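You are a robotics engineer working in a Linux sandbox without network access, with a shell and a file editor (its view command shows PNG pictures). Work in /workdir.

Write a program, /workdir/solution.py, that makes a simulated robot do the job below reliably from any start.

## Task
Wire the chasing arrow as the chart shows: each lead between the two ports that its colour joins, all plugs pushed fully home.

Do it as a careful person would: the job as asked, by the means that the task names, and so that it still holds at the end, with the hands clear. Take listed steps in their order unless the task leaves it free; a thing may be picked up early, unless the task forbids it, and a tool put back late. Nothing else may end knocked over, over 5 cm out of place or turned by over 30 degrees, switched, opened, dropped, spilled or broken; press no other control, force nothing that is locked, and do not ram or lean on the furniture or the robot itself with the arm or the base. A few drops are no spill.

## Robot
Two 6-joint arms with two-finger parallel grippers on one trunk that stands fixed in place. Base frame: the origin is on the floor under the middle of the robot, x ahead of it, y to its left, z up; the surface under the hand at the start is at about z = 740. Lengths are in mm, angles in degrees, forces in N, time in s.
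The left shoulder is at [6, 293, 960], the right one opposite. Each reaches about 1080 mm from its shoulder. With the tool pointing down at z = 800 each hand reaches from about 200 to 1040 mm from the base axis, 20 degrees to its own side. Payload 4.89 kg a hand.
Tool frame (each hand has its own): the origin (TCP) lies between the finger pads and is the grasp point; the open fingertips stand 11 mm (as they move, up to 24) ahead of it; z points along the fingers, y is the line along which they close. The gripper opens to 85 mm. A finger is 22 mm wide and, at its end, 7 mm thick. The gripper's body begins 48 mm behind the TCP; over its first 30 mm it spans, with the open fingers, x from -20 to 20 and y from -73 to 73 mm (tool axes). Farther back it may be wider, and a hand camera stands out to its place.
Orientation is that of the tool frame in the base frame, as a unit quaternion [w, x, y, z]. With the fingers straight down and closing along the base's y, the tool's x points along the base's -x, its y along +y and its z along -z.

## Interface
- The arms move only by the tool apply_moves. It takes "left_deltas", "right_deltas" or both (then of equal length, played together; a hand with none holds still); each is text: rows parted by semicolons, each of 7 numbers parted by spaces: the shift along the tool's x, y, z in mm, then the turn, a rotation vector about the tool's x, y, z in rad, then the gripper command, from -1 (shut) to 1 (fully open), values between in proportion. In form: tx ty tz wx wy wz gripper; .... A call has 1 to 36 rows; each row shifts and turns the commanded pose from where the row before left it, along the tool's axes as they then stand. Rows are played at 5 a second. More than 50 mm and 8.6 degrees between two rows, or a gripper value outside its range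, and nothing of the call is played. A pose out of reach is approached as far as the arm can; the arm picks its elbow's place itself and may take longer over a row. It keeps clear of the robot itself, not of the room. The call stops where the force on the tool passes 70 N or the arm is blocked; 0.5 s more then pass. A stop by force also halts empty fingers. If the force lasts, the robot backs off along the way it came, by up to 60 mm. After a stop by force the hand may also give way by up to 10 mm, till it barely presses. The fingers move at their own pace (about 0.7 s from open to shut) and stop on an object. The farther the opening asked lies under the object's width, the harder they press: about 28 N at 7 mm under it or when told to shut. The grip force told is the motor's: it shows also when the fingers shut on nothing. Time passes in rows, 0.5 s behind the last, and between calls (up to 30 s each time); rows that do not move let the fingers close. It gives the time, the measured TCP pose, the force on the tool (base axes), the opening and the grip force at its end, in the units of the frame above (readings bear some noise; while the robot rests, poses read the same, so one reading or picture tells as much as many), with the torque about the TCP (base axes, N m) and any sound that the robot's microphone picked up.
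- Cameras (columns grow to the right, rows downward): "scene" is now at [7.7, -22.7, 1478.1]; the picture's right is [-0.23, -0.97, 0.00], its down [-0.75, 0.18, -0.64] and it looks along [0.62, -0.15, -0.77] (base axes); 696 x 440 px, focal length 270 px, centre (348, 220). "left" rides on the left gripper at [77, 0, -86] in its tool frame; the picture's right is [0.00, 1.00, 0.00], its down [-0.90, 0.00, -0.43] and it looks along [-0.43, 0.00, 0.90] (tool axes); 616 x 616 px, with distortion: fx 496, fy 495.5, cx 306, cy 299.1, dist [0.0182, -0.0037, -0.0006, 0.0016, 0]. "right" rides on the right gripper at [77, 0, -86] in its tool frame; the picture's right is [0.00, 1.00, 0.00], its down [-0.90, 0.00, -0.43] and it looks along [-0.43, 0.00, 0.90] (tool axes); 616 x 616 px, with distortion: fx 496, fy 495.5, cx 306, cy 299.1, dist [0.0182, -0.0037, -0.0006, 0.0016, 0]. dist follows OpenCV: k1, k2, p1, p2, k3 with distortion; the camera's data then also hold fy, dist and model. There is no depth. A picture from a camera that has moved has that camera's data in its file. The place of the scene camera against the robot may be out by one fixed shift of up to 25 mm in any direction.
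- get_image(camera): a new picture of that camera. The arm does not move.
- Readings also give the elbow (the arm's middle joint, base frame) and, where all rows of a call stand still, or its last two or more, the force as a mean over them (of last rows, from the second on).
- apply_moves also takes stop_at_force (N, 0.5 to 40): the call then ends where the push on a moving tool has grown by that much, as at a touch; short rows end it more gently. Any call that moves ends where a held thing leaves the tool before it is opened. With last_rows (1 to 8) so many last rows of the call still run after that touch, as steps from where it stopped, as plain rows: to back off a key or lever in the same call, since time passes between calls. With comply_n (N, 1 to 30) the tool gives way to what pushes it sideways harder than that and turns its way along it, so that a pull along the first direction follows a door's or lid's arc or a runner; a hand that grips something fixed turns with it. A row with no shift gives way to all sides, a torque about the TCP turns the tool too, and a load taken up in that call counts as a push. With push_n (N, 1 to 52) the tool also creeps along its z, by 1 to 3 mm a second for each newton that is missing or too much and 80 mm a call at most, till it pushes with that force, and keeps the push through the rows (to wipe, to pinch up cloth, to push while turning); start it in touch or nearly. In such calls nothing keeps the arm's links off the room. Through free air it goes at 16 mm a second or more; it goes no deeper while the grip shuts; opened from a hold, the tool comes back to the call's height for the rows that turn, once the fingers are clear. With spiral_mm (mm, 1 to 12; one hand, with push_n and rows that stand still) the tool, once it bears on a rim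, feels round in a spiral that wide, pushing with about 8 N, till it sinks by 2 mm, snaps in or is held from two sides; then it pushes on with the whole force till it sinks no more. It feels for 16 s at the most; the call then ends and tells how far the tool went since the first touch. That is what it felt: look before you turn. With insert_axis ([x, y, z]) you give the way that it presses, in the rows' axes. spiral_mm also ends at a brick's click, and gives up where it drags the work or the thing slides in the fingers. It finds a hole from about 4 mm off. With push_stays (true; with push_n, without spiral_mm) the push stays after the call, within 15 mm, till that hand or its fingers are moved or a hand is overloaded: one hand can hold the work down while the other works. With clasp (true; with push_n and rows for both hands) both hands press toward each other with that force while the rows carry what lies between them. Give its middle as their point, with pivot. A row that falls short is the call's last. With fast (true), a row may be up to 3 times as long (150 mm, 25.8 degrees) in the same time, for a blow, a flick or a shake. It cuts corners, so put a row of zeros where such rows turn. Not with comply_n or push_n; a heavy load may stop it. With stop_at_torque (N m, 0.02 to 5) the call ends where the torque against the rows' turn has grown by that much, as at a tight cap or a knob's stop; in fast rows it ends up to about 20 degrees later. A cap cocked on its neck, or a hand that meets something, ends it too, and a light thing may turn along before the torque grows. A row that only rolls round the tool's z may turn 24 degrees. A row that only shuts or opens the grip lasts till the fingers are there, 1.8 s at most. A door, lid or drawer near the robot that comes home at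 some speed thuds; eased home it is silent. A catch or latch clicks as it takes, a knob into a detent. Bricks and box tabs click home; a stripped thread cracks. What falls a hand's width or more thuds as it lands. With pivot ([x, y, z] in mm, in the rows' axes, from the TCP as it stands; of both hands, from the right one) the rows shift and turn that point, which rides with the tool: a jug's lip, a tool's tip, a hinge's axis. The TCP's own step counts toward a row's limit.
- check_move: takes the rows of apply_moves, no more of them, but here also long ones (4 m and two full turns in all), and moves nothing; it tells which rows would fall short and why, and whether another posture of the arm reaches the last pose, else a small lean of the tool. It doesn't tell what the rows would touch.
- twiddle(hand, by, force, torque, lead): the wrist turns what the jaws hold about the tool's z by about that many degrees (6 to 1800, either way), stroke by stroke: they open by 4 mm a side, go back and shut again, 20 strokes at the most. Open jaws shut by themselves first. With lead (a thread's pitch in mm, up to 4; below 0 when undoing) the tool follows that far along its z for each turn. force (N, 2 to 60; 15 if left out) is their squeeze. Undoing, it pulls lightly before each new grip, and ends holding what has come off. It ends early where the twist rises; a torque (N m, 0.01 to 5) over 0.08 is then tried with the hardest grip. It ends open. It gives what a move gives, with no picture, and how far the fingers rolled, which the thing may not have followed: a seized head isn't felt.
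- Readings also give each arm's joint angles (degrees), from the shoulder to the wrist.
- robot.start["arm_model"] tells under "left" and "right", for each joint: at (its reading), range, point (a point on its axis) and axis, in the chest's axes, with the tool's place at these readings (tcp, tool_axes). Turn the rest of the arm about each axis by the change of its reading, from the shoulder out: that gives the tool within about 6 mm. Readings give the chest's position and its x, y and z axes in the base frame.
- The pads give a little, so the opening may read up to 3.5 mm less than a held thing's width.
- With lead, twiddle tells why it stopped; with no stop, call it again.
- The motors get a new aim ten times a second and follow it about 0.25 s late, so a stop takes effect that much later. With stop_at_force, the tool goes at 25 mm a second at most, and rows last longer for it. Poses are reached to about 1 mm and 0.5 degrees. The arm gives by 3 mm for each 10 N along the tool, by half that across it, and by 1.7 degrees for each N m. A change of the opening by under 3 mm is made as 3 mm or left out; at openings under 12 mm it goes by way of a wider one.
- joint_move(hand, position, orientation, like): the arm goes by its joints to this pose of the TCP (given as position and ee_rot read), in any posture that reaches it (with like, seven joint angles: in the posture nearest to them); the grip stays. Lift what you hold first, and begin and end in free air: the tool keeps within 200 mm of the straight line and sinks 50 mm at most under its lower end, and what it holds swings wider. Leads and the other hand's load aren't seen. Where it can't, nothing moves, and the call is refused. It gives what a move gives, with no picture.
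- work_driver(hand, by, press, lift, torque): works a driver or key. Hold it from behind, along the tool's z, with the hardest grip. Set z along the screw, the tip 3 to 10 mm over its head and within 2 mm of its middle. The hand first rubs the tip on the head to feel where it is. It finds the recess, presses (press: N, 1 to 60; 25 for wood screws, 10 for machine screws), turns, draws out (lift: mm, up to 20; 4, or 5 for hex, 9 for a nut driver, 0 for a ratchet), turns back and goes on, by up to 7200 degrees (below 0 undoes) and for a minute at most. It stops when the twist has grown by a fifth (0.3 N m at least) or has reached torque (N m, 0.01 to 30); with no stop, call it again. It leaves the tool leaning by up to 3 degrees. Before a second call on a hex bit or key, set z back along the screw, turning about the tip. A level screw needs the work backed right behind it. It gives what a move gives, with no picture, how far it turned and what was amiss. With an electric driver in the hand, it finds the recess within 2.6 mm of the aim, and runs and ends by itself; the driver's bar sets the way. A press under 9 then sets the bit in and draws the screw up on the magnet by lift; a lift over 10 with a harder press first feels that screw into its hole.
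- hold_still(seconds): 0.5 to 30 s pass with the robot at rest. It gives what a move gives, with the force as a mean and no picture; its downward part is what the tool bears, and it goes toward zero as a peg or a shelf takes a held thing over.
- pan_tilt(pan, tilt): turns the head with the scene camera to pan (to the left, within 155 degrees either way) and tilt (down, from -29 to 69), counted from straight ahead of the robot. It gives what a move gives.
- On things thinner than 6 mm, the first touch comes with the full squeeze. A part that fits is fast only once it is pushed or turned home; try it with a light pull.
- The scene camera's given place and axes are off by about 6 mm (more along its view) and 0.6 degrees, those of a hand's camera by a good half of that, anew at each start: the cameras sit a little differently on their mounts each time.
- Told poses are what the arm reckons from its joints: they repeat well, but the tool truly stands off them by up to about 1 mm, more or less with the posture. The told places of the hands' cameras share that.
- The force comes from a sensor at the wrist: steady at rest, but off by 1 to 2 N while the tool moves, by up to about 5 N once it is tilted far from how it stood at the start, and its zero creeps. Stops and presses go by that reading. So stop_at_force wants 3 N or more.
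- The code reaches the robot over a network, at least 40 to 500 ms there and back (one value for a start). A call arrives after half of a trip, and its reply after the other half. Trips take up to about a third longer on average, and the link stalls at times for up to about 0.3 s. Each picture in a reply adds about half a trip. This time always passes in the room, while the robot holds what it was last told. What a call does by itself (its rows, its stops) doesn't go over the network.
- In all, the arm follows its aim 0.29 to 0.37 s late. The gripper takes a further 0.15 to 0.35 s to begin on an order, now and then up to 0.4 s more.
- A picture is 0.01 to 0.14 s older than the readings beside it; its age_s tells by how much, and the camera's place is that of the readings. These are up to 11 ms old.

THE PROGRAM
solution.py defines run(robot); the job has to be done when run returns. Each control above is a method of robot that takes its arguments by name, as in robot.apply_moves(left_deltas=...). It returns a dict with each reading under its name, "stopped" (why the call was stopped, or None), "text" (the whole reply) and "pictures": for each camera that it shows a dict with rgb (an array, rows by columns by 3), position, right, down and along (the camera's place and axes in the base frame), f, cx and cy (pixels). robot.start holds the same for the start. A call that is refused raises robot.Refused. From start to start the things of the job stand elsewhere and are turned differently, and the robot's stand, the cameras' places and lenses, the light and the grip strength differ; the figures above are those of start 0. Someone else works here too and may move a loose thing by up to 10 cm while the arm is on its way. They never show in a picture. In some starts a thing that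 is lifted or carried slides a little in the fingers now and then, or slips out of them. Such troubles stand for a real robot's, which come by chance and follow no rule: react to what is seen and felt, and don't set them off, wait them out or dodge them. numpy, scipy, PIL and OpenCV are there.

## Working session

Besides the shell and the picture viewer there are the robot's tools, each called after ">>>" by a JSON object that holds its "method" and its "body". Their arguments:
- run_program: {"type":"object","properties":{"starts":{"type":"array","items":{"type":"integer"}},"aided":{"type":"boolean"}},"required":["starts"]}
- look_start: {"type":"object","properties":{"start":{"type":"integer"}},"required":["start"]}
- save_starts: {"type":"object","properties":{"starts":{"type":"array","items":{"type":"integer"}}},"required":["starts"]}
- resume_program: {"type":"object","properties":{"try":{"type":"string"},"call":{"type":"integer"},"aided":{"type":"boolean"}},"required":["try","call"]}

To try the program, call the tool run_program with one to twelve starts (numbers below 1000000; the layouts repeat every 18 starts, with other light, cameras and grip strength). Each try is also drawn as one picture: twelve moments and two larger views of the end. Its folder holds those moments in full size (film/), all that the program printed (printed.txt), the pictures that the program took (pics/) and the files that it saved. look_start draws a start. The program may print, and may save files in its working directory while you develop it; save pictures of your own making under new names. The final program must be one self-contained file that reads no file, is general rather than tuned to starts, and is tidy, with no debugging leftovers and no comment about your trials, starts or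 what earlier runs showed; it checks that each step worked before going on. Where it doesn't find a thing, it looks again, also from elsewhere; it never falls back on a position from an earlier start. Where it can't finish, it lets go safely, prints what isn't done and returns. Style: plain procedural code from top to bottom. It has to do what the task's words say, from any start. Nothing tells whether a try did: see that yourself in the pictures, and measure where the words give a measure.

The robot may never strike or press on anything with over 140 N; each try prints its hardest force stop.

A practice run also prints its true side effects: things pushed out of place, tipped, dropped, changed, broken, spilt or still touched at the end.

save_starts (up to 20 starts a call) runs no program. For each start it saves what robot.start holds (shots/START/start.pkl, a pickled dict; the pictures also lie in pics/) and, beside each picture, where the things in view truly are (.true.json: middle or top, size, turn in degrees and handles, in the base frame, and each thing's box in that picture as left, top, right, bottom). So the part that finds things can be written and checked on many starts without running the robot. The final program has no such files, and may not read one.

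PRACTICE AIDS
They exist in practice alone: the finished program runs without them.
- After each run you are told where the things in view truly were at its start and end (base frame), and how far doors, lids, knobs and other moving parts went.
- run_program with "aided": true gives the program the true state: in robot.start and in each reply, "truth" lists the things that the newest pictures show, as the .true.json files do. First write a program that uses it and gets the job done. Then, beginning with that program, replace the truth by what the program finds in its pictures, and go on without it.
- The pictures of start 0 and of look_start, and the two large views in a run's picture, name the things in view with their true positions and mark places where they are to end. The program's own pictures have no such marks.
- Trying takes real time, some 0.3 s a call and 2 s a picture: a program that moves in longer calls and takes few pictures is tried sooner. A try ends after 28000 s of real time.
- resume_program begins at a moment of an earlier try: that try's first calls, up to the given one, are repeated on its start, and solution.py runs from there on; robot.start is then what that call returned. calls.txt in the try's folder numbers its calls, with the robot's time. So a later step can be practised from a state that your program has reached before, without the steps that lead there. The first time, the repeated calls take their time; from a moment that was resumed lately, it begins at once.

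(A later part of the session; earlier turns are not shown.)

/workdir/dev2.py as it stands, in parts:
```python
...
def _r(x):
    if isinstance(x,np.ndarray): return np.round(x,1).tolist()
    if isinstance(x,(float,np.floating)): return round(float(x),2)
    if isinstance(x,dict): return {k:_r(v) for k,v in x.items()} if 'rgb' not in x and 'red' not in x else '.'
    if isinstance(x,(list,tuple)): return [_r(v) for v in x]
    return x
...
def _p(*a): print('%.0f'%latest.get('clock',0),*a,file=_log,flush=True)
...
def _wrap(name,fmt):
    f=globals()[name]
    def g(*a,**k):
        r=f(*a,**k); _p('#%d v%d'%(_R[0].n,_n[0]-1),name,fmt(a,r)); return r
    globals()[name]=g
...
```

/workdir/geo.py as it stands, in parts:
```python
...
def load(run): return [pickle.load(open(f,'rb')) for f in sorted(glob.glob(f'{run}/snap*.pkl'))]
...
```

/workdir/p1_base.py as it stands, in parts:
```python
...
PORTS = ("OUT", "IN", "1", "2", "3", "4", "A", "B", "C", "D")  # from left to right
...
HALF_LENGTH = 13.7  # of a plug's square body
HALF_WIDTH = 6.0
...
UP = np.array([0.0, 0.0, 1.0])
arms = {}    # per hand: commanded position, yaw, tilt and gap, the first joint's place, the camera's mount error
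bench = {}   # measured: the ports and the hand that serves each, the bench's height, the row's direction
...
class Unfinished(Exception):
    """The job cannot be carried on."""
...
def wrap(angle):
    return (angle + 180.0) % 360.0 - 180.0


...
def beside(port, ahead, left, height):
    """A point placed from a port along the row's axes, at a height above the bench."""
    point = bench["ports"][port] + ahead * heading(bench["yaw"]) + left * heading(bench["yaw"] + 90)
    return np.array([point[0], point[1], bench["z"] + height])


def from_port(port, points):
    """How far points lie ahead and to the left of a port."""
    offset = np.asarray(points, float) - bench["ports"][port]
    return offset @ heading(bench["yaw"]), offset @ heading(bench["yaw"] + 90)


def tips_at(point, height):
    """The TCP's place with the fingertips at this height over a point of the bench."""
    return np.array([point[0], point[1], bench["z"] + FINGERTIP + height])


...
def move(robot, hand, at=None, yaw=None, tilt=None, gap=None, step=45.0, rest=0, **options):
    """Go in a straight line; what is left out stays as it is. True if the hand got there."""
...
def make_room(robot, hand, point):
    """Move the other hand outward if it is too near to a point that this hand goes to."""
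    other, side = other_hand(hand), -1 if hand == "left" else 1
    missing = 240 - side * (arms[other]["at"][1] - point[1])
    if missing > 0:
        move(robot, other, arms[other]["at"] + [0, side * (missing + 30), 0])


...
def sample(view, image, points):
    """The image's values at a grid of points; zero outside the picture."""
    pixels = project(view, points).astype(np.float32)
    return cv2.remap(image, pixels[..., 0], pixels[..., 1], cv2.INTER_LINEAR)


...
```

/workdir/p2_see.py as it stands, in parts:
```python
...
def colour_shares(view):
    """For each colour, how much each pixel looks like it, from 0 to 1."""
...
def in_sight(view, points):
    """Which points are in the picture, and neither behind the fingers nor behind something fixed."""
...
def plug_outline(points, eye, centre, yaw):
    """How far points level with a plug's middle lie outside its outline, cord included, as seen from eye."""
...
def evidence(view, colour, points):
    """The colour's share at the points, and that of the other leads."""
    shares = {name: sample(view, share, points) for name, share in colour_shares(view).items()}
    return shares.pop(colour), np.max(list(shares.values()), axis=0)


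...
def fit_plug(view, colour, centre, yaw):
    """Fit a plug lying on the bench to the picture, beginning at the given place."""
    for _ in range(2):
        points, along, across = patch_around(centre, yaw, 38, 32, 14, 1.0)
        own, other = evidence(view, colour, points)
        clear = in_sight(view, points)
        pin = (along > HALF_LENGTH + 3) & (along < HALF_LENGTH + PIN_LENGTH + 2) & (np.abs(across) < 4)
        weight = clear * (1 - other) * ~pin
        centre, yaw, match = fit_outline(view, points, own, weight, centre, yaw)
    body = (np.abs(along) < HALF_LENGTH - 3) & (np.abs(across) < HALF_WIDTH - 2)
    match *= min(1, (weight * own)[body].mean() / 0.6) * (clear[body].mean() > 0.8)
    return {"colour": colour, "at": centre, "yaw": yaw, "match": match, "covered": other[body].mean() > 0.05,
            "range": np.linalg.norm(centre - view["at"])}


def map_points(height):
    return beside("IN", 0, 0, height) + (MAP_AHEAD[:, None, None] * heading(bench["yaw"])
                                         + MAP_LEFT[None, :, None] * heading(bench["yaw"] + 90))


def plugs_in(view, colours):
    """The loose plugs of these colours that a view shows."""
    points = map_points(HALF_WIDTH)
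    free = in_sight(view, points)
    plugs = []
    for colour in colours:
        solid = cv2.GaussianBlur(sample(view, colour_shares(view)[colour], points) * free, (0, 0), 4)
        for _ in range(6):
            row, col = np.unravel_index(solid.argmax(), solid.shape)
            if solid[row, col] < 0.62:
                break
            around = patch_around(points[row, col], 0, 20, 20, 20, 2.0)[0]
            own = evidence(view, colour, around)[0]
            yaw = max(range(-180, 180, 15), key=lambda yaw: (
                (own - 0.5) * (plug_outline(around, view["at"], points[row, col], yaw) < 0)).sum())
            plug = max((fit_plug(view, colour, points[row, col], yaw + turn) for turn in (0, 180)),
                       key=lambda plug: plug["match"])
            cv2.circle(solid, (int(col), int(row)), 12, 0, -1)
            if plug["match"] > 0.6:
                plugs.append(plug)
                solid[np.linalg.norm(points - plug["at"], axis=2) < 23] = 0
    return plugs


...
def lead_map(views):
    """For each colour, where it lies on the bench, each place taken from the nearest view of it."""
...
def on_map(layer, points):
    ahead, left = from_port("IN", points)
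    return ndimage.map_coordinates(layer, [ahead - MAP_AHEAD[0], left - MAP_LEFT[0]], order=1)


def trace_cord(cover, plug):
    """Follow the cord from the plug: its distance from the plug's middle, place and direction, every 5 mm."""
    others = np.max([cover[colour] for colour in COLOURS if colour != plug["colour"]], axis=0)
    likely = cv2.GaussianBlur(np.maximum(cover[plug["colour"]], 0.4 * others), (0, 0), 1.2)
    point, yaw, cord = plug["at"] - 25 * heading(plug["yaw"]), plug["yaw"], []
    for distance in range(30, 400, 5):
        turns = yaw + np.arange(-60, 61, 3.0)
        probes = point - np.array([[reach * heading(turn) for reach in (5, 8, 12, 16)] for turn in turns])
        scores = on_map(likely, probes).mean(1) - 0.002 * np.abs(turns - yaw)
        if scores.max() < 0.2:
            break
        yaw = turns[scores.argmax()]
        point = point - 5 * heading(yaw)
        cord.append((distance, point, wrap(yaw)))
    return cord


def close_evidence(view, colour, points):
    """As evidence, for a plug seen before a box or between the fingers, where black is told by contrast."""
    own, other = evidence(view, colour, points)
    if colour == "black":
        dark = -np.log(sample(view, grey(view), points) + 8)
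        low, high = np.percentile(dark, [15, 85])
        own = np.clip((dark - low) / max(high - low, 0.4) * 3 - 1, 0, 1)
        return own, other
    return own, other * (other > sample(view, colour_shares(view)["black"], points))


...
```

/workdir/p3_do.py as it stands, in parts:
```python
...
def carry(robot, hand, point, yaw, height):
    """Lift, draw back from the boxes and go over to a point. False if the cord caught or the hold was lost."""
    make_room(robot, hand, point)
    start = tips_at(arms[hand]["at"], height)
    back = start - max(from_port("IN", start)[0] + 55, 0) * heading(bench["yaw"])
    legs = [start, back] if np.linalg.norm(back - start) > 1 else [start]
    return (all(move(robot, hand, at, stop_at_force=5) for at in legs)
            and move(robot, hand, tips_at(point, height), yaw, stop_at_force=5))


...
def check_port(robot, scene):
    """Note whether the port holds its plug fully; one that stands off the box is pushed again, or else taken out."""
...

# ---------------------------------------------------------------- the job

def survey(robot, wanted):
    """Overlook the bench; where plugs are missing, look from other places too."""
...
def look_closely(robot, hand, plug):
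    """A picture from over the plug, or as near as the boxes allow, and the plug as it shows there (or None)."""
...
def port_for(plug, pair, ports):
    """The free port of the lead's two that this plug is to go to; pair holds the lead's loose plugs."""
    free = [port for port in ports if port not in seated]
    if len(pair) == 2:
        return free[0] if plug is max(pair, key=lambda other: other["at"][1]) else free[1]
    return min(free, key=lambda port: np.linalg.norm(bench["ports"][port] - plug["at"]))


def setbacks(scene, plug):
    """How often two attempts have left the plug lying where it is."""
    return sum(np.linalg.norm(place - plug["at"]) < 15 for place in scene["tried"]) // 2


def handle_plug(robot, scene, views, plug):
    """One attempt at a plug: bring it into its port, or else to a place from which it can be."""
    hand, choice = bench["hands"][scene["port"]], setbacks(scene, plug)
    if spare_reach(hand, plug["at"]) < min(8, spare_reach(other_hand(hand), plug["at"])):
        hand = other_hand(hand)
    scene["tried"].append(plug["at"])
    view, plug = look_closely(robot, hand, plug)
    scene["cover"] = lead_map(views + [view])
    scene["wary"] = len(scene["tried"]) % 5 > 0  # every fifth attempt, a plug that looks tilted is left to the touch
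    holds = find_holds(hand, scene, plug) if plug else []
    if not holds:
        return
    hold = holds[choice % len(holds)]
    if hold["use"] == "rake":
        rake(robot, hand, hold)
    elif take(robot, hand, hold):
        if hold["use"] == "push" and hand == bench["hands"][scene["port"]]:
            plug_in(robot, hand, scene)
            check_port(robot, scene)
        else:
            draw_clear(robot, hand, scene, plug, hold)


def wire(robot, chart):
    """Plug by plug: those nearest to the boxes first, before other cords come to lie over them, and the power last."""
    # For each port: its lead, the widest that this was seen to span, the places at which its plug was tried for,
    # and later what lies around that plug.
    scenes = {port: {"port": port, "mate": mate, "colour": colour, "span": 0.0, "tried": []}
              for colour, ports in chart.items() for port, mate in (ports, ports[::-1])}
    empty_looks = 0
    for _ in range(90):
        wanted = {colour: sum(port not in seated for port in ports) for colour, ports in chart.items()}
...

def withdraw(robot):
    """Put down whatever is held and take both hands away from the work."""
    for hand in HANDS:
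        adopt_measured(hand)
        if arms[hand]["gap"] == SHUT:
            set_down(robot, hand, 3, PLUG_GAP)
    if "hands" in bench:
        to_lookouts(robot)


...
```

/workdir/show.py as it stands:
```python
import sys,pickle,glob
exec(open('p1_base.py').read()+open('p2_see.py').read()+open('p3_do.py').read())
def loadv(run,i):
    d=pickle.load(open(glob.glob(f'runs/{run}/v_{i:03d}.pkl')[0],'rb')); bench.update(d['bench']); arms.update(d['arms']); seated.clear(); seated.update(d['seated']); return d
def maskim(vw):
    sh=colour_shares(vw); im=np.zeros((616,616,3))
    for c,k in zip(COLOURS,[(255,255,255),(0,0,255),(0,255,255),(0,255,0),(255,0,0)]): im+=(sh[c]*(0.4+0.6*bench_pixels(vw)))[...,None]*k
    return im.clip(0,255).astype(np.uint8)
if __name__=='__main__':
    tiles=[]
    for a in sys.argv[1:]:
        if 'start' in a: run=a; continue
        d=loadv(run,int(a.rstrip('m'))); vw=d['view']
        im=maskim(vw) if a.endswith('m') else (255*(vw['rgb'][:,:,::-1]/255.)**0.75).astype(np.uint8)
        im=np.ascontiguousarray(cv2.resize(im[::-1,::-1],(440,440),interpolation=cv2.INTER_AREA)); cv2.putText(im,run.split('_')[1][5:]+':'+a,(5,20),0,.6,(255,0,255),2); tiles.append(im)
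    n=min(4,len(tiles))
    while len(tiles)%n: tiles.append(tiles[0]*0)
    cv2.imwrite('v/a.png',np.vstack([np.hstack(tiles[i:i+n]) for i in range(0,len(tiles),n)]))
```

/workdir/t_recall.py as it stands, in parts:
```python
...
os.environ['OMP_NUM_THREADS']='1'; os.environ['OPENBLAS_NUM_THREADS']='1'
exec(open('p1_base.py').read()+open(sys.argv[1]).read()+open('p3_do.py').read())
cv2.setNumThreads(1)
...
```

```bash
cd /workdir && cat > t_list.py <<'E'
import sys,pickle
R=pickle.load(open(sys.argv[1],'rb'))
def s(f): return f[5:].replace('_start','/').replace('/v_',':')[:-4]
for k in sys.argv[2:]:
    if k=='flip': L=[(s(r[1]),r[2],r[3],round(r[4],2),round(r[6])) for r in R if r[0]=='hit' and abs(r[6])>30]
    elif k=='miss': L=[(s(r[1]),r[2],r[3],int(r[4][2])) for r in R if r[0]=='miss']
    else: L=[(s(r[1]),r[2],r[3],round(r[4],2)) for r in R if r[0]=='false']
    print(k,'; '.join(' '.join(map(str,l)) for l in L))
E
python3 t_list.py r_old.pkl miss flip
```

```text
miss 028/14406:013 black 202 746; 028/5401:035 black 194 746; 028/5401:038 black 193 746; 028/5401:041 black 193 746; 028/5401:041 black 193 746; 028/5401:054 black 193 746; 028/5401:057 black 194 746; 033/1:028 black 200 746; 033/1:028 black 200 746; 033/14406:013 black 202 746; 033/19:021 black 191 746; 033/19:031 black 189 746; 033/4242:021 black 190 746; 033/4242:026 black 190 746; 033/4242:031 black 190 746; 033/5401:013 black 194 746; 033/5401:028 black 193 746; 033/5401:028 black 193 746; 034/36012:023 black 199 746; 034/36012:028 black 199 746; 034/36013:011 blue 562 751; 034/36013:016 blue 562 751; 034/36013:022 blue 563 751; 034/36013:023 blue 199 751; 034/36013:025 blue 564 751; 034/36013:026 blue 199 751; 034/36013:028 blue 563 751; 034/36013:029 black 198 746; 034/36014:005 black 196 746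; 034/36014:020 black 197 746; 034/36014:020 black 197 746; 034/36014:036 black 196 746; 034/36015:005 black 197 746; 034/36015:021 black 196 746; 034/36015:026 black 197 746; 034/36015:029 black 195 746; 034/36015:032 black 195 746; 034/36016:036 black 198 746; 034/36016:036 black 198 746; 034/36016:044 black 198 746; 034/36017:005 black 195 746; 034/36017:026 black 195 746; 034/36017:036 black 196 746; 034/54000:020 black 201 746; 034/54002:017 black 198 746; 034/54002:022 black 199 746; 034/54003:015 black 203 746; 034/54004:017 black 189 746; 034/54005:011 green 562 746; 034/54005:013 green 355 746; 034/54005:016 green 355 746; 034/54005:018 green 198 746; 034/54005:019 green 564 746; 034/54005:021 green 356 746; 034/54005:024 green 356 746; 034/54005:026 green 197 746; 034/54005:027 green 563 746; 034/54005:029 green 356 746; 034/54005:032 green 356 746; 034/54005:034 green 198 746; 034/54005:055 black 198 746; 034/54005:055 black 198 746; 034/54007:012 black 199 746; 034/54007:015 black 199 746; 034/54007:033 black 200 746
flip 034/36013:021 red 562 0.95 94; 034/36013:022 red 563 0.93 90; 034/36013:023 red 199 0.95 90; 034/36013:024 red 562 0.95 94; 034/36013:025 red 564 0.93 90; 034/36013:026 red 199 0.95 90; 034/36013:027 red 562 0.95 94; 034/36013:028 red 563 0.93 90; 034/36013:029 red 198 0.96 93; 034/36013:030 red 563 0.95 95; 034/36013:031 red 563 0.94 91; 034/36013:032 red 199 0.94 91; 034/36013:033 red 563 0.88 159; 034/36013:034 red 563 0.85 156; 034/36013:037 red 562 0.95 164; 034/36013:038 red 564 0.94 162; 034/36013:042 red 562 0.91 166; 034/36013:043 red 564 0.9 165; 034/36013:044 red 198 0.94 165; 034/36015:045 black 196 0.68 -161
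```

```bash
cd /workdir && python3 show.py 034_start36016 36 36m 034_start54005 55 55m
```

```text
(no output)
```

View /workdir/v/a.png

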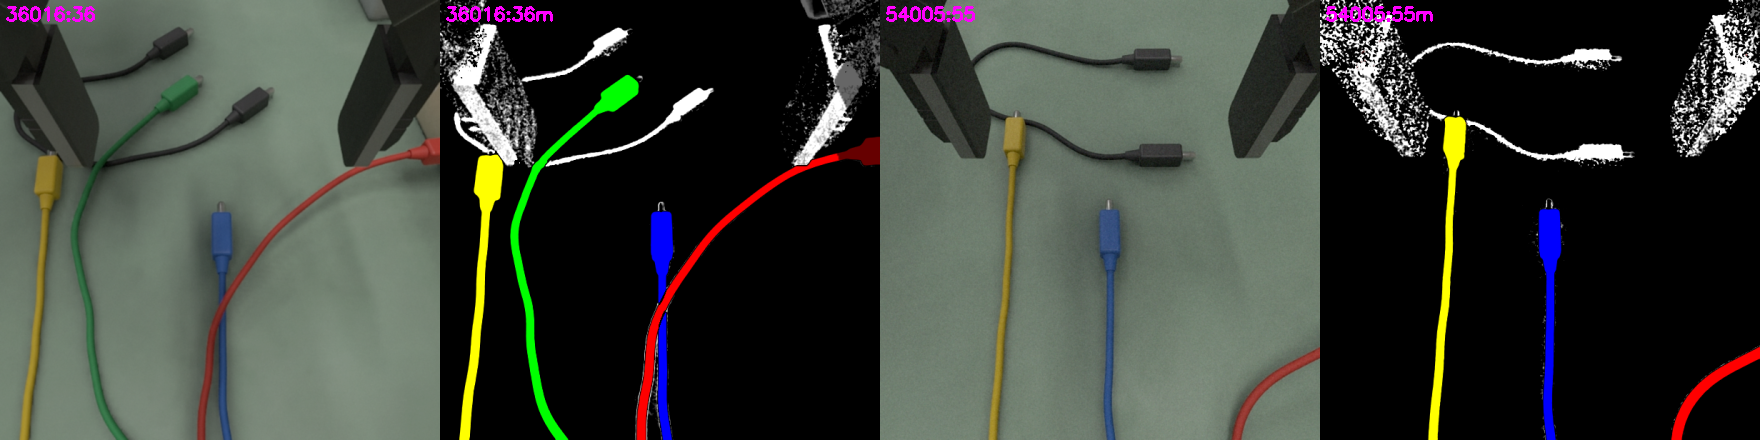

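```bash
cd /workdir && cat > t_dbg.py <<'E'
from show import *
import show
d=loadv(sys.argv[1],int(sys.argv[2])); v=d['view']; col=sys.argv[3]
_f=show.fit_plug
def f(*a):
    r=_f(*a); print('cand',a[2].round(),a[3],'->',r['at'].round(),round(r['yaw']),round(r['match'],2)); return r
show.fit_plug=f
show.plugs_in(v,[col]); print([(t['centre'],t['yaw']) for t in d['truth'] if t['name']==col+' plug'])
pts=map_points(6); free=in_sight(v,pts); m=sample(v,colour_shares(v)[col],pts)
cv2.imwrite('v/a.png',np.dstack([free*90,m*255*free,m*255]).astype(np.uint8)[::-1,::-1])
E
python3 t_dbg.py 034_start54005 55 black
```

```text
cand [715. 359. 746.] 165 -> [715. 358. 746.] 165 0.35
cand [715. 359. 746.] 345 -> [718. 354. 746.] -14 0.38
cand [711. 267. 746.] -15 -> [708. 265. 746.] -4 0.59
cand [711. 267. 746.] 165 -> [706. 268. 746.] 165 0.43
cand [727. 358. 746.] 0 -> [719. 356. 746.] 1 0.51
cand [727. 358. 746.] 180 -> [716. 357. 746.] 175 0.38
cand [699. 269. 746.] 165 -> [703. 268. 746.] 166 0.41
cand [699. 269. 746.] 345 -> [707. 266. 746.] -15 0.32
cand [703. 358. 746.] -180 -> [712. 357. 746.] 179 0.33
cand [703. 358. 746.] 0 -> [715. 356. 746.] -1 0.44
[([719.0, 353.0, 746.0], -97.0), ([708.0, 264.0, 746.0], -97.0)]
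```

```bash
cd /workdir && cp p2_see.py p2_new.py && python3 - <<'E'
p=open('p2_new.py').read()
def rep(src,a,b):
    assert src.count(a)==1,(src.count(a),a); return src.replace(a,b)
p=rep(p,'''    body = (np.abs(along) < HALF_LENGTH - 3) & (np.abs(across) < HALF_WIDTH - 2)
    match *= min(1, (weight * own)[body].mean() / 0.6) * (clear[body].mean() > 0.8)
    return {"colour": colour, "at": centre, "yaw": yaw, "match": match, "covered": other[body].mean() > 0.05,
''','''    body = (np.abs(along) < HALF_LENGTH - 3) & (np.abs(across) <= HALF_WIDTH)
    match *= min(1, (weight * own)[body].mean() / 0.5) * (clear[body].mean() > 0.8)
    covered = other[body & (np.abs(across) < HALF_WIDTH - 2)].mean() > 0.05
    return {"colour": colour, "at": centre, "yaw": yaw, "match": match, "covered": covered,
''')
p=rep(p,'''    free = in_sight(view, points)
    plugs = []
    for colour in colours:
        solid = cv2.GaussianBlur(sample(view, colour_shares(view)[colour], points) * free, (0, 0), 4)
        for _ in range(6):
''','''    free = in_sight(view, points)
    plugs = []
    for colour in colours:
        own, other = evidence(view, colour, points)
        hidden = np.minimum(other, cv2.dilate(own, np.ones((7, 7), np.uint8)))  # a cord may lie over the plug
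        solid = cv2.GaussianBlur(np.maximum(own, 0.8 * hidden) * free, (0, 0), 4)
        for _ in range(8):
''')
p=rep(p,'''            own = evidence(view, colour, around)[0]
            yaw = max(range(-180, 180, 15), key=lambda yaw: (
                (own - 0.5) * (plug_outline(around, view["at"], points[row, col], yaw) < 0)).sum())
''','''            own, other = evidence(view, colour, around)
            yaw = max(range(-180, 180, 15), key=lambda yaw: (
                (own + 0.4 * other - 0.5) * (plug_outline(around, view["at"], points[row, col], yaw) < 0)).sum())
''')
open('p2_new.py','w').write(p)
E
time python3 t_recall.py p2_new.py r_new.pkl '034_*' '033_*' '028_*'; python3 t_list.py r_new.pkl miss false flip | sed -E 's/[0-9]+\/[0-9]+:[0-9]+ black [0-9]+ 746; //g; s/034\/36013:[0-9]+ red [^;]*; //g'
```

```text
hit 448 close 1834 far
miss 45 close 8 far
false 0 close 6 far
flipped 19
miss 034/36013:011 blue 562 751; 034/36013:016 blue 562 751; 034/36013:022 blue 563 751; 034/36013:025 blue 564 751; 034/36013:028 blue 563 751; 034/54005:011 green 562 746; 034/54005:019 green 564 746; 034/54005:027 green 563 746; 034/54007:033 black 200 746
false 033/14406:014 blue 568 0.63; 034/36014:013 yellow 560 0.69; 034/36014:014 yellow 556 0.73; 034/36016:003 black 564 0.7; 034/36016:006 black 564 0.73; 034/54003:011 red 561 0.63
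flip 034/36013:044 red 198 0.94 165
real	4m57.953s
user	7m53.650s
sys	1m54.524s
```

```bash
cd /workdir && python3 - <<'E'
import pickle
def s(f): return f[5:].replace('_start','/').replace('/v_',':')[:-4]
for n in ('r_old.pkl','r_new.pkl'):
    R=pickle.load(open(n,'rb'))
    print(n,'; '.join('%s %s %d m%.2f e%.1f y%.0f c%d'%(s(r[1])[4:],r[2][:3],*r[3:8]) for r in R if r[0]=='hit' and r[4]<0.85 and not(r[2]=='black' and r[3]<250)))
E
```

```text
r_old.pkl 5401:033 gre 558 m0.85 e3.1 y2 c0; 5401:036 gre 559 m0.85 e3.2 y3 c0; 36013:012 blu 566 m0.66 e1.0 y2 c1; 36013:017 blu 564 m0.66 e0.6 y2 c0; 36013:021 blu 562 m0.67 e3.2 y-3 c1; 36013:024 blu 562 m0.67 e3.2 y-2 c1; 36013:027 blu 562 m0.66 e3.3 y-2 c1; 36013:029 blu 198 m0.82 e1.1 y0 c1; 36015:004 gre 555 m0.72 e7.1 y1 c0; 36015:007 gre 555 m0.80 e5.2 y2 c0; 36015:012 gre 555 m0.70 e1.2 y1 c1; 36015:015 yel 554 m0.84 e1.6 y-0 c0; 36015:024 red 562 m0.63 e2.3 y0 c0; 36015:027 red 559 m0.64 e2.6 y0 c0; 36016:016 blu 564 m0.83 e1.0 y-1 c0; 36016:021 blu 564 m0.82 e0.5 y-2 c0; 36016:021 bla 564 m0.82 e0.3 y-2 c0; 36016:024 blu 563 m0.80 e0.5 y-2 c0; 36017:054 bla 560 m0.85 e2.1 y-3 c0; 54005:013 bla 355 m0.83 e1.5 y2 c0; 54005:017 gre 476 m0.69 e1.8 y-0 c1; 54005:017 bla 476 m0.78 e1.6 y3 c0; 54005:025 gre 476 m0.71 e1.5 y-2 c1; 54005:025 bla 476 m0.84 e2.0 y3 c0; 54005:033 gre 475 m0.69 e1.0 y-2 c1; 54005:033 bla 475 m0.84 e2.3 y2 c0
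r_new.pkl 5401:033 gre 558 m0.85 e3.1 y2 c0; 5401:036 gre 559 m0.85 e3.2 y3 c0; 5401:039 gre 560 m0.85 e2.8 y2 c0; 36013:012 blu 566 m0.66 e0.9 y1 c1; 36013:017 blu 564 m0.66 e0.9 y2 c1; 36013:021 blu 562 m0.66 e3.1 y-2 c1; 36013:023 blu 199 m0.79 e3.0 y-2 c1; 36013:024 blu 562 m0.66 e3.0 y-2 c1; 36013:026 blu 199 m0.80 e3.1 y-2 c1; 36013:027 blu 562 m0.66 e3.3 y-2 c1; 36013:029 blu 198 m0.81 e1.1 y0 c1; 36015:004 gre 555 m0.72 e7.2 y1 c0; 36015:007 gre 555 m0.80 e5.2 y2 c0; 36015:012 gre 555 m0.71 e1.9 y1 c1; 36015:015 yel 554 m0.85 e2.7 y-0 c0; 36015:024 red 562 m0.62 e2.8 y-0 c0; 36015:027 red 559 m0.64 e2.4 y0 c0; 36016:016 blu 564 m0.83 e0.9 y-1 c0; 36016:021 blu 564 m0.82 e0.5 y-2 c0; 36016:021 bla 564 m0.82 e0.3 y-2 c0; 36016:024 blu 563 m0.80 e0.5 y-2 c0; 36017:054 bla 560 m0.85 e2.1 y-3 c0; 54005:013 gre 355 m0.65 e0.4 y-0 c1; 54005:013 bla 355 m0.83 e1.5 y2 c0; 54005:016 gre 355 m0.63 e0.2 y-0 c1; 54005:017 gre 476 m0.69 e1.8 y-0 c1; 54005:017 bla 476 m0.78 e1.6 y3 c0; 54005:018 gre 198 m0.72 e0.5 y0 c1; 54005:021 gre 356 m0.60 e0.7 y0 c1; 54005:024 gre 356 m0.65 e0.2 y0 c1; 54005:025 gre 476 m0.71 e1.5 y-2 c1; 54005:025 bla 476 m0.84 e2.0 y3 c0; 54005:026 gre 197 m0.73 e0.5 y1 c1; 54005:029 gre 356 m0.63 e0.5 y0 c1; 54005:032 gre 356 m0.62 e0.2 y-0 c1; 54005:033 gre 475 m0.68 e1.0 y-2 c0; 54005:033 bla 475 m0.84 e2.3 y2 c0; 54005:034 gre 198 m0.75 e0.8 y0 c1
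```

```bash
cd /workdir && cp p2_new.py p2_see.py && python3 - <<'E'
p2=open('p2_see.py').read(); p3=open('p3_do.py').read()
def rep(src,a,b):
    assert src.count(a)==1,(src.count(a),a); return src.replace(a,b)
p2=rep(p2,'def trace_cord(cover, plug):','def trace_cord(cover, plug, length=400):')
p2=rep(p2,'range(30, 400, 5)','range(30, length, 5)')
p2=rep(p2,'def close_evidence(','''def hidden_plugs(cover, chart):
    """For leads that are home at one end only: where the cord is last seen, there its other plug must lie."""
    plugs = []
    for colour, ports in chart.items():
        home = [port for port in ports if port in seated]
        if len(home) == 1:
            start = {"colour": colour, "at": beside(home[0], -HALF_LENGTH, 0, HALF_WIDTH), "yaw": bench["yaw"]}
            seen = [{"colour": colour, "at": point, "yaw": wrap(yaw + 180), "covered": True}
                    for _, point, yaw in trace_cord(cover, start, 800) if on_map(cover[colour], point[None])[0] > 0.4]
            plugs += seen[-1:]
    return plugs


def close_evidence(''')
p3=rep(p3,'''    make_room(robot, hand, point)
    start = tips_at(''','''    make_room(robot, hand, point)
    move(robot, hand, arms[hand]["at"] + 2 * UP)  # off whatever the fingers bear on, lest its relief count as a catch
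    start = tips_at(''')
p3=rep(p3,'''    view, plug = look_closely(robot, hand, plug)
    scene["cover"] = lead_map(views + [view])
    scene["wary"] = len(scene["tried"]) % 5 > 0  # every fifth attempt, a plug that looks tilted is left to the touch
    holds = find_holds(hand, scene, plug) if plug else []
    if not holds:
        return
''','''    view, seen = look_closely(robot, hand, plug)
    if not (seen or plug["covered"] or choice):
        return
    plug = seen or dict(plug, covered=True)  # one that stays unseen is drawn out by its cord
    scene["cover"] = lead_map(views + [view])
    scene["wary"] = len(scene["tried"]) % 5 > 0  # every fifth attempt, a plug that looks tilted is left to the touch
    holds = find_holds(hand, scene, plug)
    if not holds:
        return
''')
a=p3.index('def wire(robot, chart):'); b=p3.index('def withdraw(robot):')
p3=p3[:a]+'''def next_plug(plugs, chart, scenes):
    """The plug nearest to the boxes, before other cords come to lie over it; the stubborn later and the power last."""
    for plug in plugs:
        pair = [other for other in plugs if other["colour"] == plug["colour"]]
        plug["scene"] = scene = scenes[port_for(plug, pair, chart[plug["colour"]])]
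        scene["span"] = max(scene["span"], np.linalg.norm(pair[0]["at"] - pair[-1]["at"]))
        scene["others"] = [other for other in plugs if other is not plug]
    return max(plugs, key=lambda plug: from_port("IN", plug["at"])[0] - 60 * setbacks(plug["scene"], plug)
               - 1000 * (plug["colour"] == "black"))


def wire(robot, chart):
    """Plug by plug, looking anew before each, till a last round finds them all home."""
    # For each port: its lead, the widest that this was seen to span, the places at which its plug was tried for,
    # and later what lies around that plug.
    scenes = {port: {"port": port, "mate": mate, "colour": colour, "span": 0.0, "tried": []}
              for colour, ports in chart.items() for port, mate in (ports, ports[::-1])}
    empty_looks = 0
    for _ in range(90):
        wanted = {colour: sum(port not in seated for port in ports) for colour, ports in chart.items()}
        views, plugs = survey(robot, wanted)
        if not plugs:
            empty_looks += 1
            check_ports(robot, [scenes[port] for port in PORTS if port not in seated], views)
            plugs = hidden_plugs(lead_map(views), chart)
        if plugs:
            plug = next_plug(plugs, chart, scenes)
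            handle_plug(robot, plug["scene"], views, plug)
        if len(seated) == len(PORTS):
            check_ports(robot, [scenes[port] for port in PORTS], views)
        if len(seated) == len(PORTS):
            return
        if empty_looks == 12:
            raise Unfinished("no loose plug is to be seen")
    raise Unfinished("too many attempts failed")


'''+p3[b:]
p3=rep(p3,'''# ---------------------------------------------------------------- the job
''','''def check_ports(robot, scenes, views):
    cover = lead_map(views)
    for scene in scenes:
        check_port(robot, dict(scene, cover=cover, others=[]))


# ---------------------------------------------------------------- the job
''')
open('p2_see.py','w').write(p2); open('p3_do.py','w').write(p3)
E
cat > dev4.py <<'E'

# ================= injected blindness: the second plug of some colours is not seen until it was moved
_blind={}
_plugs_in=plugs_in
def plugs_in(view,colours):
    out=[]
    for p in _plugs_in(view,colours):
        c=p['colour']
        if c in _BLIND and sum(q in seated for q in bench['chart'][c])==1:
            if c not in _blind: _blind[c]=p['at']; _p('   BLIND',c,_r(from_port('IN',p['at'])),round(p['yaw']))
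            if _blind[c] is not None and np.linalg.norm(p['at']-_blind[c])<25: continue
            _blind[c]=None
        out.append(p)
    return out
_wrap('hidden_plugs',lambda a,r:str([(p['colour'],_r(from_port('IN',p['at'])),round(p['yaw'])) for p in r]))
_fh=find_holds
def find_holds(hand,scene,plug): return _fh(hand,scene,dict({'match':0},**plug))
E
(cat p1_base.py p2_see.py p3_do.py dev2.py dev4.py; echo "_BLIND=('red','blue','black')") > solution.py; python3 -m pyflakes solution.py 2>/dev/null | grep -v redefinition; awk 'length>122{print FILENAME": "FNR}' p1_base.py p2_see.py p3_do.py
```

```text
(no output)
```

>>> {"method": "run_program", "body": {"starts": [36013,54005,54002], "aided": true}}

```text
start 36013: the program ran to its end; ended at 1544 s after 834 calls; force stops 0; side effects: none; picture: runs/035_start36013/film.png
truly, at the start (base frame, mm): yellow lead middle [603.0, -111.0, 742.0]; yellow plug middle [613.0, 145.0, 746.0], turned -2.0 degrees; yellow plug middle [593.0, -367.0, 746.0], turned 178.0 degrees; blue lead middle [811.0, -345.0, 742.0]; blue plug middle [836.0, -90.0, 746.0], turned -4.0 degrees; blue plug middle [791.0, -600.0, 746.0], turned 175.0 degrees; red lead middle [808.0, -292.0, 743.0]; red plug middle [742.0, -47.0, 746.0], turned 6.0 degrees; green lead middle [775.0, -234.0, 743.0]; green plug middle [806.0, 18.0, 746.0], turned 6.0 degrees; green plug middle [721.0, -484.0, 746.0], turned 171.0 degrees; black lead middle [624.0, 208.0, 742.0]; black plug middle [723.0, 233.0, 746.0], turned -102.0 degrees; black plug middle [704.0, 145.0, 746.0], turned -102.0 degrees; wiring chart middle [1040.0, 48.0, 873.0], turned -90.0 degrees
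truly, at the end (base frame, mm): yellow lead middle [771.0, -235.0, 758.0]; yellow plug middle [851.0, -36.0, 768.0], turned -88.0 degrees; yellow plug middle [851.0, -434.0, 768.0], turned -91.0 degrees; blue lead middle [734.0, -219.0, 751.0]; blue plug middle [851.0, -108.0, 768.0], turned -90.0 degrees; blue plug middle [849.0, -374.0, 768.0], turned -93.0 degrees; red lead middle [813.0, -245.0, 748.0]; red plug middle [716.0, -59.0, 746.0], turned -138.0 degrees; red plug middle [851.0, -315.0, 768.0], turned -90.0 degrees; green lead middle [726.0, -168.0, 751.0]; green plug middle [851.0, -72.0, 768.0], turned -90.0 degrees; green plug middle [851.0, -255.0, 768.0], turned -90.0 degrees; black lead middle [724.0, 209.0, 749.0]; black plug middle [717.0, 113.0, 746.0], turned -144.0 degrees
Stopped: no loose plug is to be seen. Not wired: IN, 1
end 1544.2 calls 834 8

start 54005: the program ran to its end; ended at 1246 s after 689 calls; force stops 0; side effects: none; picture: runs/035_start54005/film.png
truly, at the start (base frame, mm): yellow lead middle [588.0, 35.0, 742.0]; yellow plug middle [613.0, 290.0, 746.0], turned -5.0 degrees; yellow plug middle [563.0, -220.0, 746.0], turned 174.0 degrees; blue lead middle [636.0, -42.0, 742.0]; blue plug middle [668.0, 212.0, 746.0], turned -6.0 degrees; blue plug middle [606.0, -297.0, 746.0], turned 173.0 degrees; red lead middle [803.0, 16.0, 743.0]; red plug middle [845.0, 255.0, 746.0], turned 11.0 degrees; red plug middle [731.0, -219.0, 746.0], turned -175.0 degrees; green lead middle [791.0, -83.0, 742.0]; green plug middle [783.0, 173.0, 746.0], turned 0.0 degrees; green plug middle [805.0, -339.0, 746.0], turned -177.0 degrees; black lead middle [629.0, 338.0, 742.0]; black plug middle [719.0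, 353.0, 746.0], turned -97.0 degrees; black plug middle [708.0, 264.0, 746.0], turned -97.0 degrees
truly, at the end (base frame, mm): yellow lead middle [770.0, -85.0, 760.0]; yellow plug middle [851.0, 114.0, 768.0], turned -90.0 degrees; yellow plug middle [851.0, -285.0, 769.0], turned -91.0 degrees; blue lead middle [731.0, -84.0, 752.0]; blue plug middle [851.0, 42.0, 768.0], turned -90.0 degrees; blue plug middle [851.0, -225.0, 768.0], turned -90.0 degrees; red lead middle [743.0, -21.0, 751.0]; red plug middle [851.0, 150.0, 768.0], turned -90.0 degrees; red plug middle [851.0, -165.0, 768.0], turned -90.0 degrees; green lead middle [738.0, -39.0, 752.0]; green plug middle [851.0, 78.0, 768.0], turned -90.0 degrees; green plug middle [851.0, -105.0, 768.0], turned -90.0 degrees; black lead middle [767.0, 288.0, 754.0]
All ten plugs are home, as the chart shows.
end 1246.2 calls 689 10

start 54002: the program ran to its end; ended at 1232 s after 634 calls; force stops 0; side effects: none; picture: runs/035_start54002/film.png
truly, at the start (base frame, mm): yellow lead middle [439.0, -181.0, 742.0]; yellow plug middle [505.0, 63.0, 746.0], turned -6.0 degrees; yellow plug middle [388.0, -429.0, 746.0], turned 166.0 degrees; blue lead middle [474.0, -270.0, 743.0]; blue plug middle [434.0, -19.0, 746.0], turned 20.0 degrees; blue plug middle [483.0, -526.0, 746.0], turned -178.0 degrees; red lead middle [565.0, -259.0, 742.0]; red plug middle [541.0, -3.0, 746.0], turned 6.0 degrees; red plug middle [590.0, -514.0, 746.0], turned -175.0 degrees; green lead middle [625.0, -283.0, 742.0]; green plug middle [624.0, -27.0, 746.0], turned 0.0 degrees; green plug middle [625.0, -539.0, 746.0], turned -180.0 degrees; black lead middle [499.0, 130.0, 742.0];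 black plug middle [577.0, 187.0, 746.0], turned -75.0 degrees; black plug middle [601.0, 100.0, 746.0], turned -75.0 degrees
truly, at the end (base frame, mm): yellow lead middle [621.0, -285.0, 757.0]; yellow plug middle [701.0, -86.0, 768.0], turned -89.0 degrees; yellow plug middle [701.0, -485.0, 768.0], turned -90.0 degrees; blue lead middle [581.0, -293.0, 753.0]; blue plug middle [701.0, -158.0, 768.0], turned -90.0 degrees; blue plug middle [701.0, -425.0, 768.0], turned -90.0 degrees; red lead middle [591.0, -212.0, 752.0]; red plug middle [701.0, -50.0, 768.0], turned -90.0 degrees; red plug middle [701.0, -365.0, 768.0], turned -90.0 degrees; green lead middle [573.0, -211.0, 749.0]; green plug middle [701.0, -122.0, 768.0], turned -90.0 degrees; green plug middle [701.0, -305.0, 768.0], turned -90.0 degrees; black lead middle [615.0, 83.0, 754.0]; black plug middle [701.0, 145.0, 768.0], turned -90.0 degrees; black plug middle [701.0, 5.0, 768.0], turned -90.0 degrees
All ten plugs are home, as the chart shows.
end 1232.1 calls 634 10
```

```bash
cd /workdir && python3 rep.py '035_*' | cut -c1-150 | grep -vE "sits_well \[.*True true|detour" | head -90
```

```text
035_start36013 Stopped: no loose plug is to be seen. Not wired: IN, 1
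end 1544.2 calls 834 8 {'B': 2, 'C': 4, 'SQ': 8, 'pin': 8, 'RC': 1} gaps -0.41 0.64
  215 #122 v13 survey 3 views, 9/9 plugs, worst 0.69
  270    BLIND blue [-116.69, -151.78] 48
  291 #163 v24 survey 8 views, 7/8 plugs, worst 0.93
  345    BLIND red [-142.07, -113.04] 113
  371 #204 v35 survey 8 views, 5/7 plugs, worst 0.93
  450 #245 v46 survey 8 views, 4/6 plugs, worst 0.93
  535 #287 v57 survey 8 views, 3/5 plugs, worst 0.93
  566    #300 right STOP: the force on the tool changed by as much as was asked; the c | heard None [836.0, -435.8, 787.1] F [-2.0, 3.0, 0.1] gap 12.0
  570 #301 v59 press False None depth -9.0 F [0, 1, 1, 1, 2]
  571    #303 right STOP: it sank and bears again, or is held from two sides; the comm | heard None [840.2, -436.7, 787.4] F [-2.7, 1.0, 0.5] gap 12.0
  621 #331 v68 survey 8 views, 2/4 plugs, worst 0.94
  666    BLIND black [-147.6, 58.56] -54
  690 #370 v79 survey 8 views, 0/3 plugs, worst 0.00
  694 #372 v80 look_at_port ('IN', 'black') None true [851.0, 195.0, 768.0] -90.0 89 port [864.2, 55.2, 768.1]
  695 #374 v81 look_at_port ('1', 'red') None true [721.0, -55.0, 748.0] -66.0 96 port [864.2, 0.3, 768.2]
  701 #377 v82 look_at_port ('4', 'blue') None true [752.0, -101.0, 750.0] -110.0 89 port [865.1, -109.0, 767.9]
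  701 #377 v82 hidden_plugs [('black', [-137.72, 46.91], -57), ('red', [-93.44, -393.89], -144), ('blue', [-101.57, -157.07], 39)]
  720 #386 v83 take right s=pin False tip 3.9 gap 0.0 F 0.1
  750 #404 v91 survey 8 views, 0/3 plugs, worst 0.00
  754 #406 v92 look_at_port ('IN', 'black') None true [851.0, 195.0, 768.0] -90.0 89 port [864.2, 55.2, 768.1]
  756 #408 v93 look_at_port ('1', 'red') None true [721.0, -55.0, 748.0] -65.0 96 port [864.2, 0.3, 768.2]
  762 #411 v94 look_at_port ('4', 'blue') None true [752.0, -101.0, 750.0] -110.0 88 port [865.1, -109.0, 767.9]
  762 #411 v94 hidden_plugs [('black', [-137.16, 45.96], -60), ('red', [-93.51, -393.64], -144), ('blue', [-64.35, -421.97], -42)]
  783    #422 right STOP: the force on the tool changed by as much as was asked; the c | heard None [695.9, -303.9, 803.9] F [2.3, -1.3, 0.0] gap 3.6 
  823 #443 v103 survey 8 views, 0/3 plugs, worst 0.00
  827 #445 v104 look_at_port ('IN', 'black') None true [851.0, 195.0, 768.0] -90.0 89 port [864.2, 55.2, 768.1]
  828 #447 v105 look_at_port ('1', 'red') None true [721.0, -55.0, 748.0] -64.0 96 port [864.2, 0.3, 768.2]
  834 #450 v106 look_at_port ('4', 'blue') None true [753.0, -100.0, 750.0] -109.0 88 port [865.1, -109.0, 767.9]
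  834 #450 v106 hidden_plugs [('black', [-137.3, 46.12], -60), ('red', [-88.48, -403.35], -141), ('blue', [-101.27, -156.7], 15)]
  851 #458 v107 take right s=pin False tip 4.2 gap None F 0.1
  881 #476 v115 survey 8 views, 0/3 plugs, worst 0.00
  885 #478 v116 look_at_port ('IN', 'black') None true [851.0, 195.0, 768.0] -90.0 89 port [864.2, 55.2, 768.1]
  887 #480 v117 look_at_port ('1', 'red') None true [721.0, -55.0, 748.0] -64.0 96 port [864.2, 0.3, 768.2]
  892 #483 v118 look_at_port ('4', 'blue') None true [753.0, -100.0, 750.0] -109.0 88 port [865.1, -109.0, 767.9]
  892 #483 v118 hidden_plugs [('black', [-137.87, 45.7], -51), ('red', [-89.64, -401.31], -141), ('blue', [-100.53, -156.68], 15)]
035_start54002 All ten plugs are home, as the chart shows.
end 1232.1 calls 634 10 {'SQ': 10, 'C': 7} gaps -0.33 0.82
  231    BLIND red [-174.56, -10.62] 78
  258 #138 v22 survey 8 views, 6/7 plugs, worst 0.93
  338 #177 v33 survey 8 views, 5/6 plugs, worst 0.94
  391    BLIND blue [-275.32, -30.33] 105
  418 #217 v44 survey 8 views, 3/5 plugs, worst 0.94
  502 #258 v55 survey 8 views, 2/4 plugs, worst 0.94
  549    BLIND black [-128.28, 175.97] 65
  575 #296 v66 survey 8 views, 0/3 plugs, worst 0.00
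  579 #298 v67 look_at_port ('OUT', 'black') None true [586.0, 182.0, 746.0] -25.0 90 port [713.4, 144.3, 767.7]
  582 #300 v68 look_at_port ('1', 'red') None true [539.0, -5.0, 746.0] -12.0 90 port [713.4, -50.4, 767.5]
  584 #302 v69 look_at_port ('4', 'blue') None true [701.0, -425.0, 768.0] -90.0 90 port [713.4, -158.4, 767.5]
  584 #302 v69 hidden_plugs [('black', [-119.07, 194.62], 69), ('red', [-171.91, 0.48], 72), ('blue', [-279.38, -22.92], 117)]
  649 #333 v78 survey 8 views, 1/3 plugs, worst 0.98
  720 #372 v89 survey 8 views, 0/2 plugs, worst 0.00
  724 #374 v90 look_at_port ('OUT', 'black') None true [586.0, 182.0, 746.0] -25.0 90 port [713.4, 144.3, 767.7]
  727 #376 v91 look_at_port ('4', 'blue') None true [701.0, -425.0, 768.0] -90.0 90 port [713.4, -158.4, 767.5]
  727 #376 v91 hidden_plugs [('black', [-118.93, 194.38], 66), ('blue', [-276.84, -31.61], 108)]
  755 #385 v92 take left s=45 False tip 0.6 gap 6.5 F 0.1
  784 #402 v100 survey 8 views, 0/2 plugs, worst 0.00
  788 #404 v101 look_at_port ('OUT', 'black') None true [586.0, 182.0, 746.0] -25.0 90 port [713.4, 144.3, 767.7]
  791 #406 v102 look_at_port ('4', 'blue') None true [701.0, -425.0, 768.0] -90.0 90 port [713.4, -158.4, 767.5]
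  791 #406 v102 hidden_plugs [('black', [-120.85, 189.93], 66), ('blue', [-278.11, -32.01], 114)]
  814 #415 v103 take left s=45 False tip 0.6 gap 6.5 F 0.0
  844 #432 v111 survey 8 views, 0/2 plugs, worst 0.00
  848 #434 v112 look_at_port ('OUT', 'black') None true [586.0, 182.0, 746.0] -25.0 90 port [713.4, 144.3, 767.7]
  851 #436 v113 look_at_port ('4', 'blue') None true [701.0, -425.0, 768.0] -90.0 90 port [713.4, -158.4, 767.5]
  851 #436 v113 hidden_plugs [('black', [-119.14, 194.56], 69), ('blue', [-276.98, -31.84], 114)]
  919 #467 v122 survey 8 views, 1/2 plugs, worst 0.97
  997 #505 v133 survey 8 views, 0/1 plugs, worst 0.00
  1001 #507 v134 look_at_port ('OUT', 'black') None true [586.0, 182.0, 746.0] -25.0 90 port [713.4, 144.3, 767.7]
  1001 #507 v134 hidden_plugs [('black', [-120.31, 190.0], 63)]
  1022 #516 v135 take left s=45 False tip 0.6 gap 6.5 F 0.0
  1050 #533 v143 survey 8 views, 0/1 plugs, worst 0.00
  1054 #535 v144 look_at_port ('OUT', 'black') None true [586.0, 182.0, 746.0] -24.0 90 port [713.4, 144.3, 767.7]
  1054 #535 v144 hidden_plugs [('black', [-118.82, 194.45], 72)]
  1076 #544 v145 take left s=45 False tip 0.5 gap 8.0 F 0.1
  1104 #561 v153 survey 8 views, 0/1 plugs, worst 0.00
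035_start54005 All ten plugs are home, as the chart shows.
end 1246.2 calls 689 10 {'B': 3, 'SQ': 11, 'C': 7} gaps -0.59 0.55
  177 #101 v12 survey 2 views, 9/9 plugs, worst 0.82
  200    #112 left STOP: the force on the tool changed by as much as was asked; the c | heard None [653.6, 82.7, 804.7] F [-0.9, -1.9, -0.1] gap 3.2 3
  263    BLIND red [-128.97, -400.65] -110
  289 #157 v26 survey 8 views, 7/8 plugs, worst 0.92
  434    BLIND blue [-260.41, -519.88] -91
  457 #247 v47 survey 8 views, 4/5 plugs, worst 0.90
  509 #276 v56 survey 8 views, 4/5 plugs, worst 0.89
  542    #289 right STOP: the force on the tool changed by as much as was asked; the c | heard None [836.4, -284.5, 788.6] F [-0.6, 0.7, -0.7] gap 12.
  545 #290 v58 press False None depth -10.8 F [0, 0, 0, 0, 1]
  546    #292 right STOP: it sank and bears again, or is held from two sides; the comm | heard None [842.4, -284.9, 790.2] F [-1.5, -1.0, -1.0] gap 12
  600 #321 v67 survey 8 views, 3/4 plugs, worst 0.91
  674 #360 v78 survey 8 views, 2/3 plugs, worst 0.93
```

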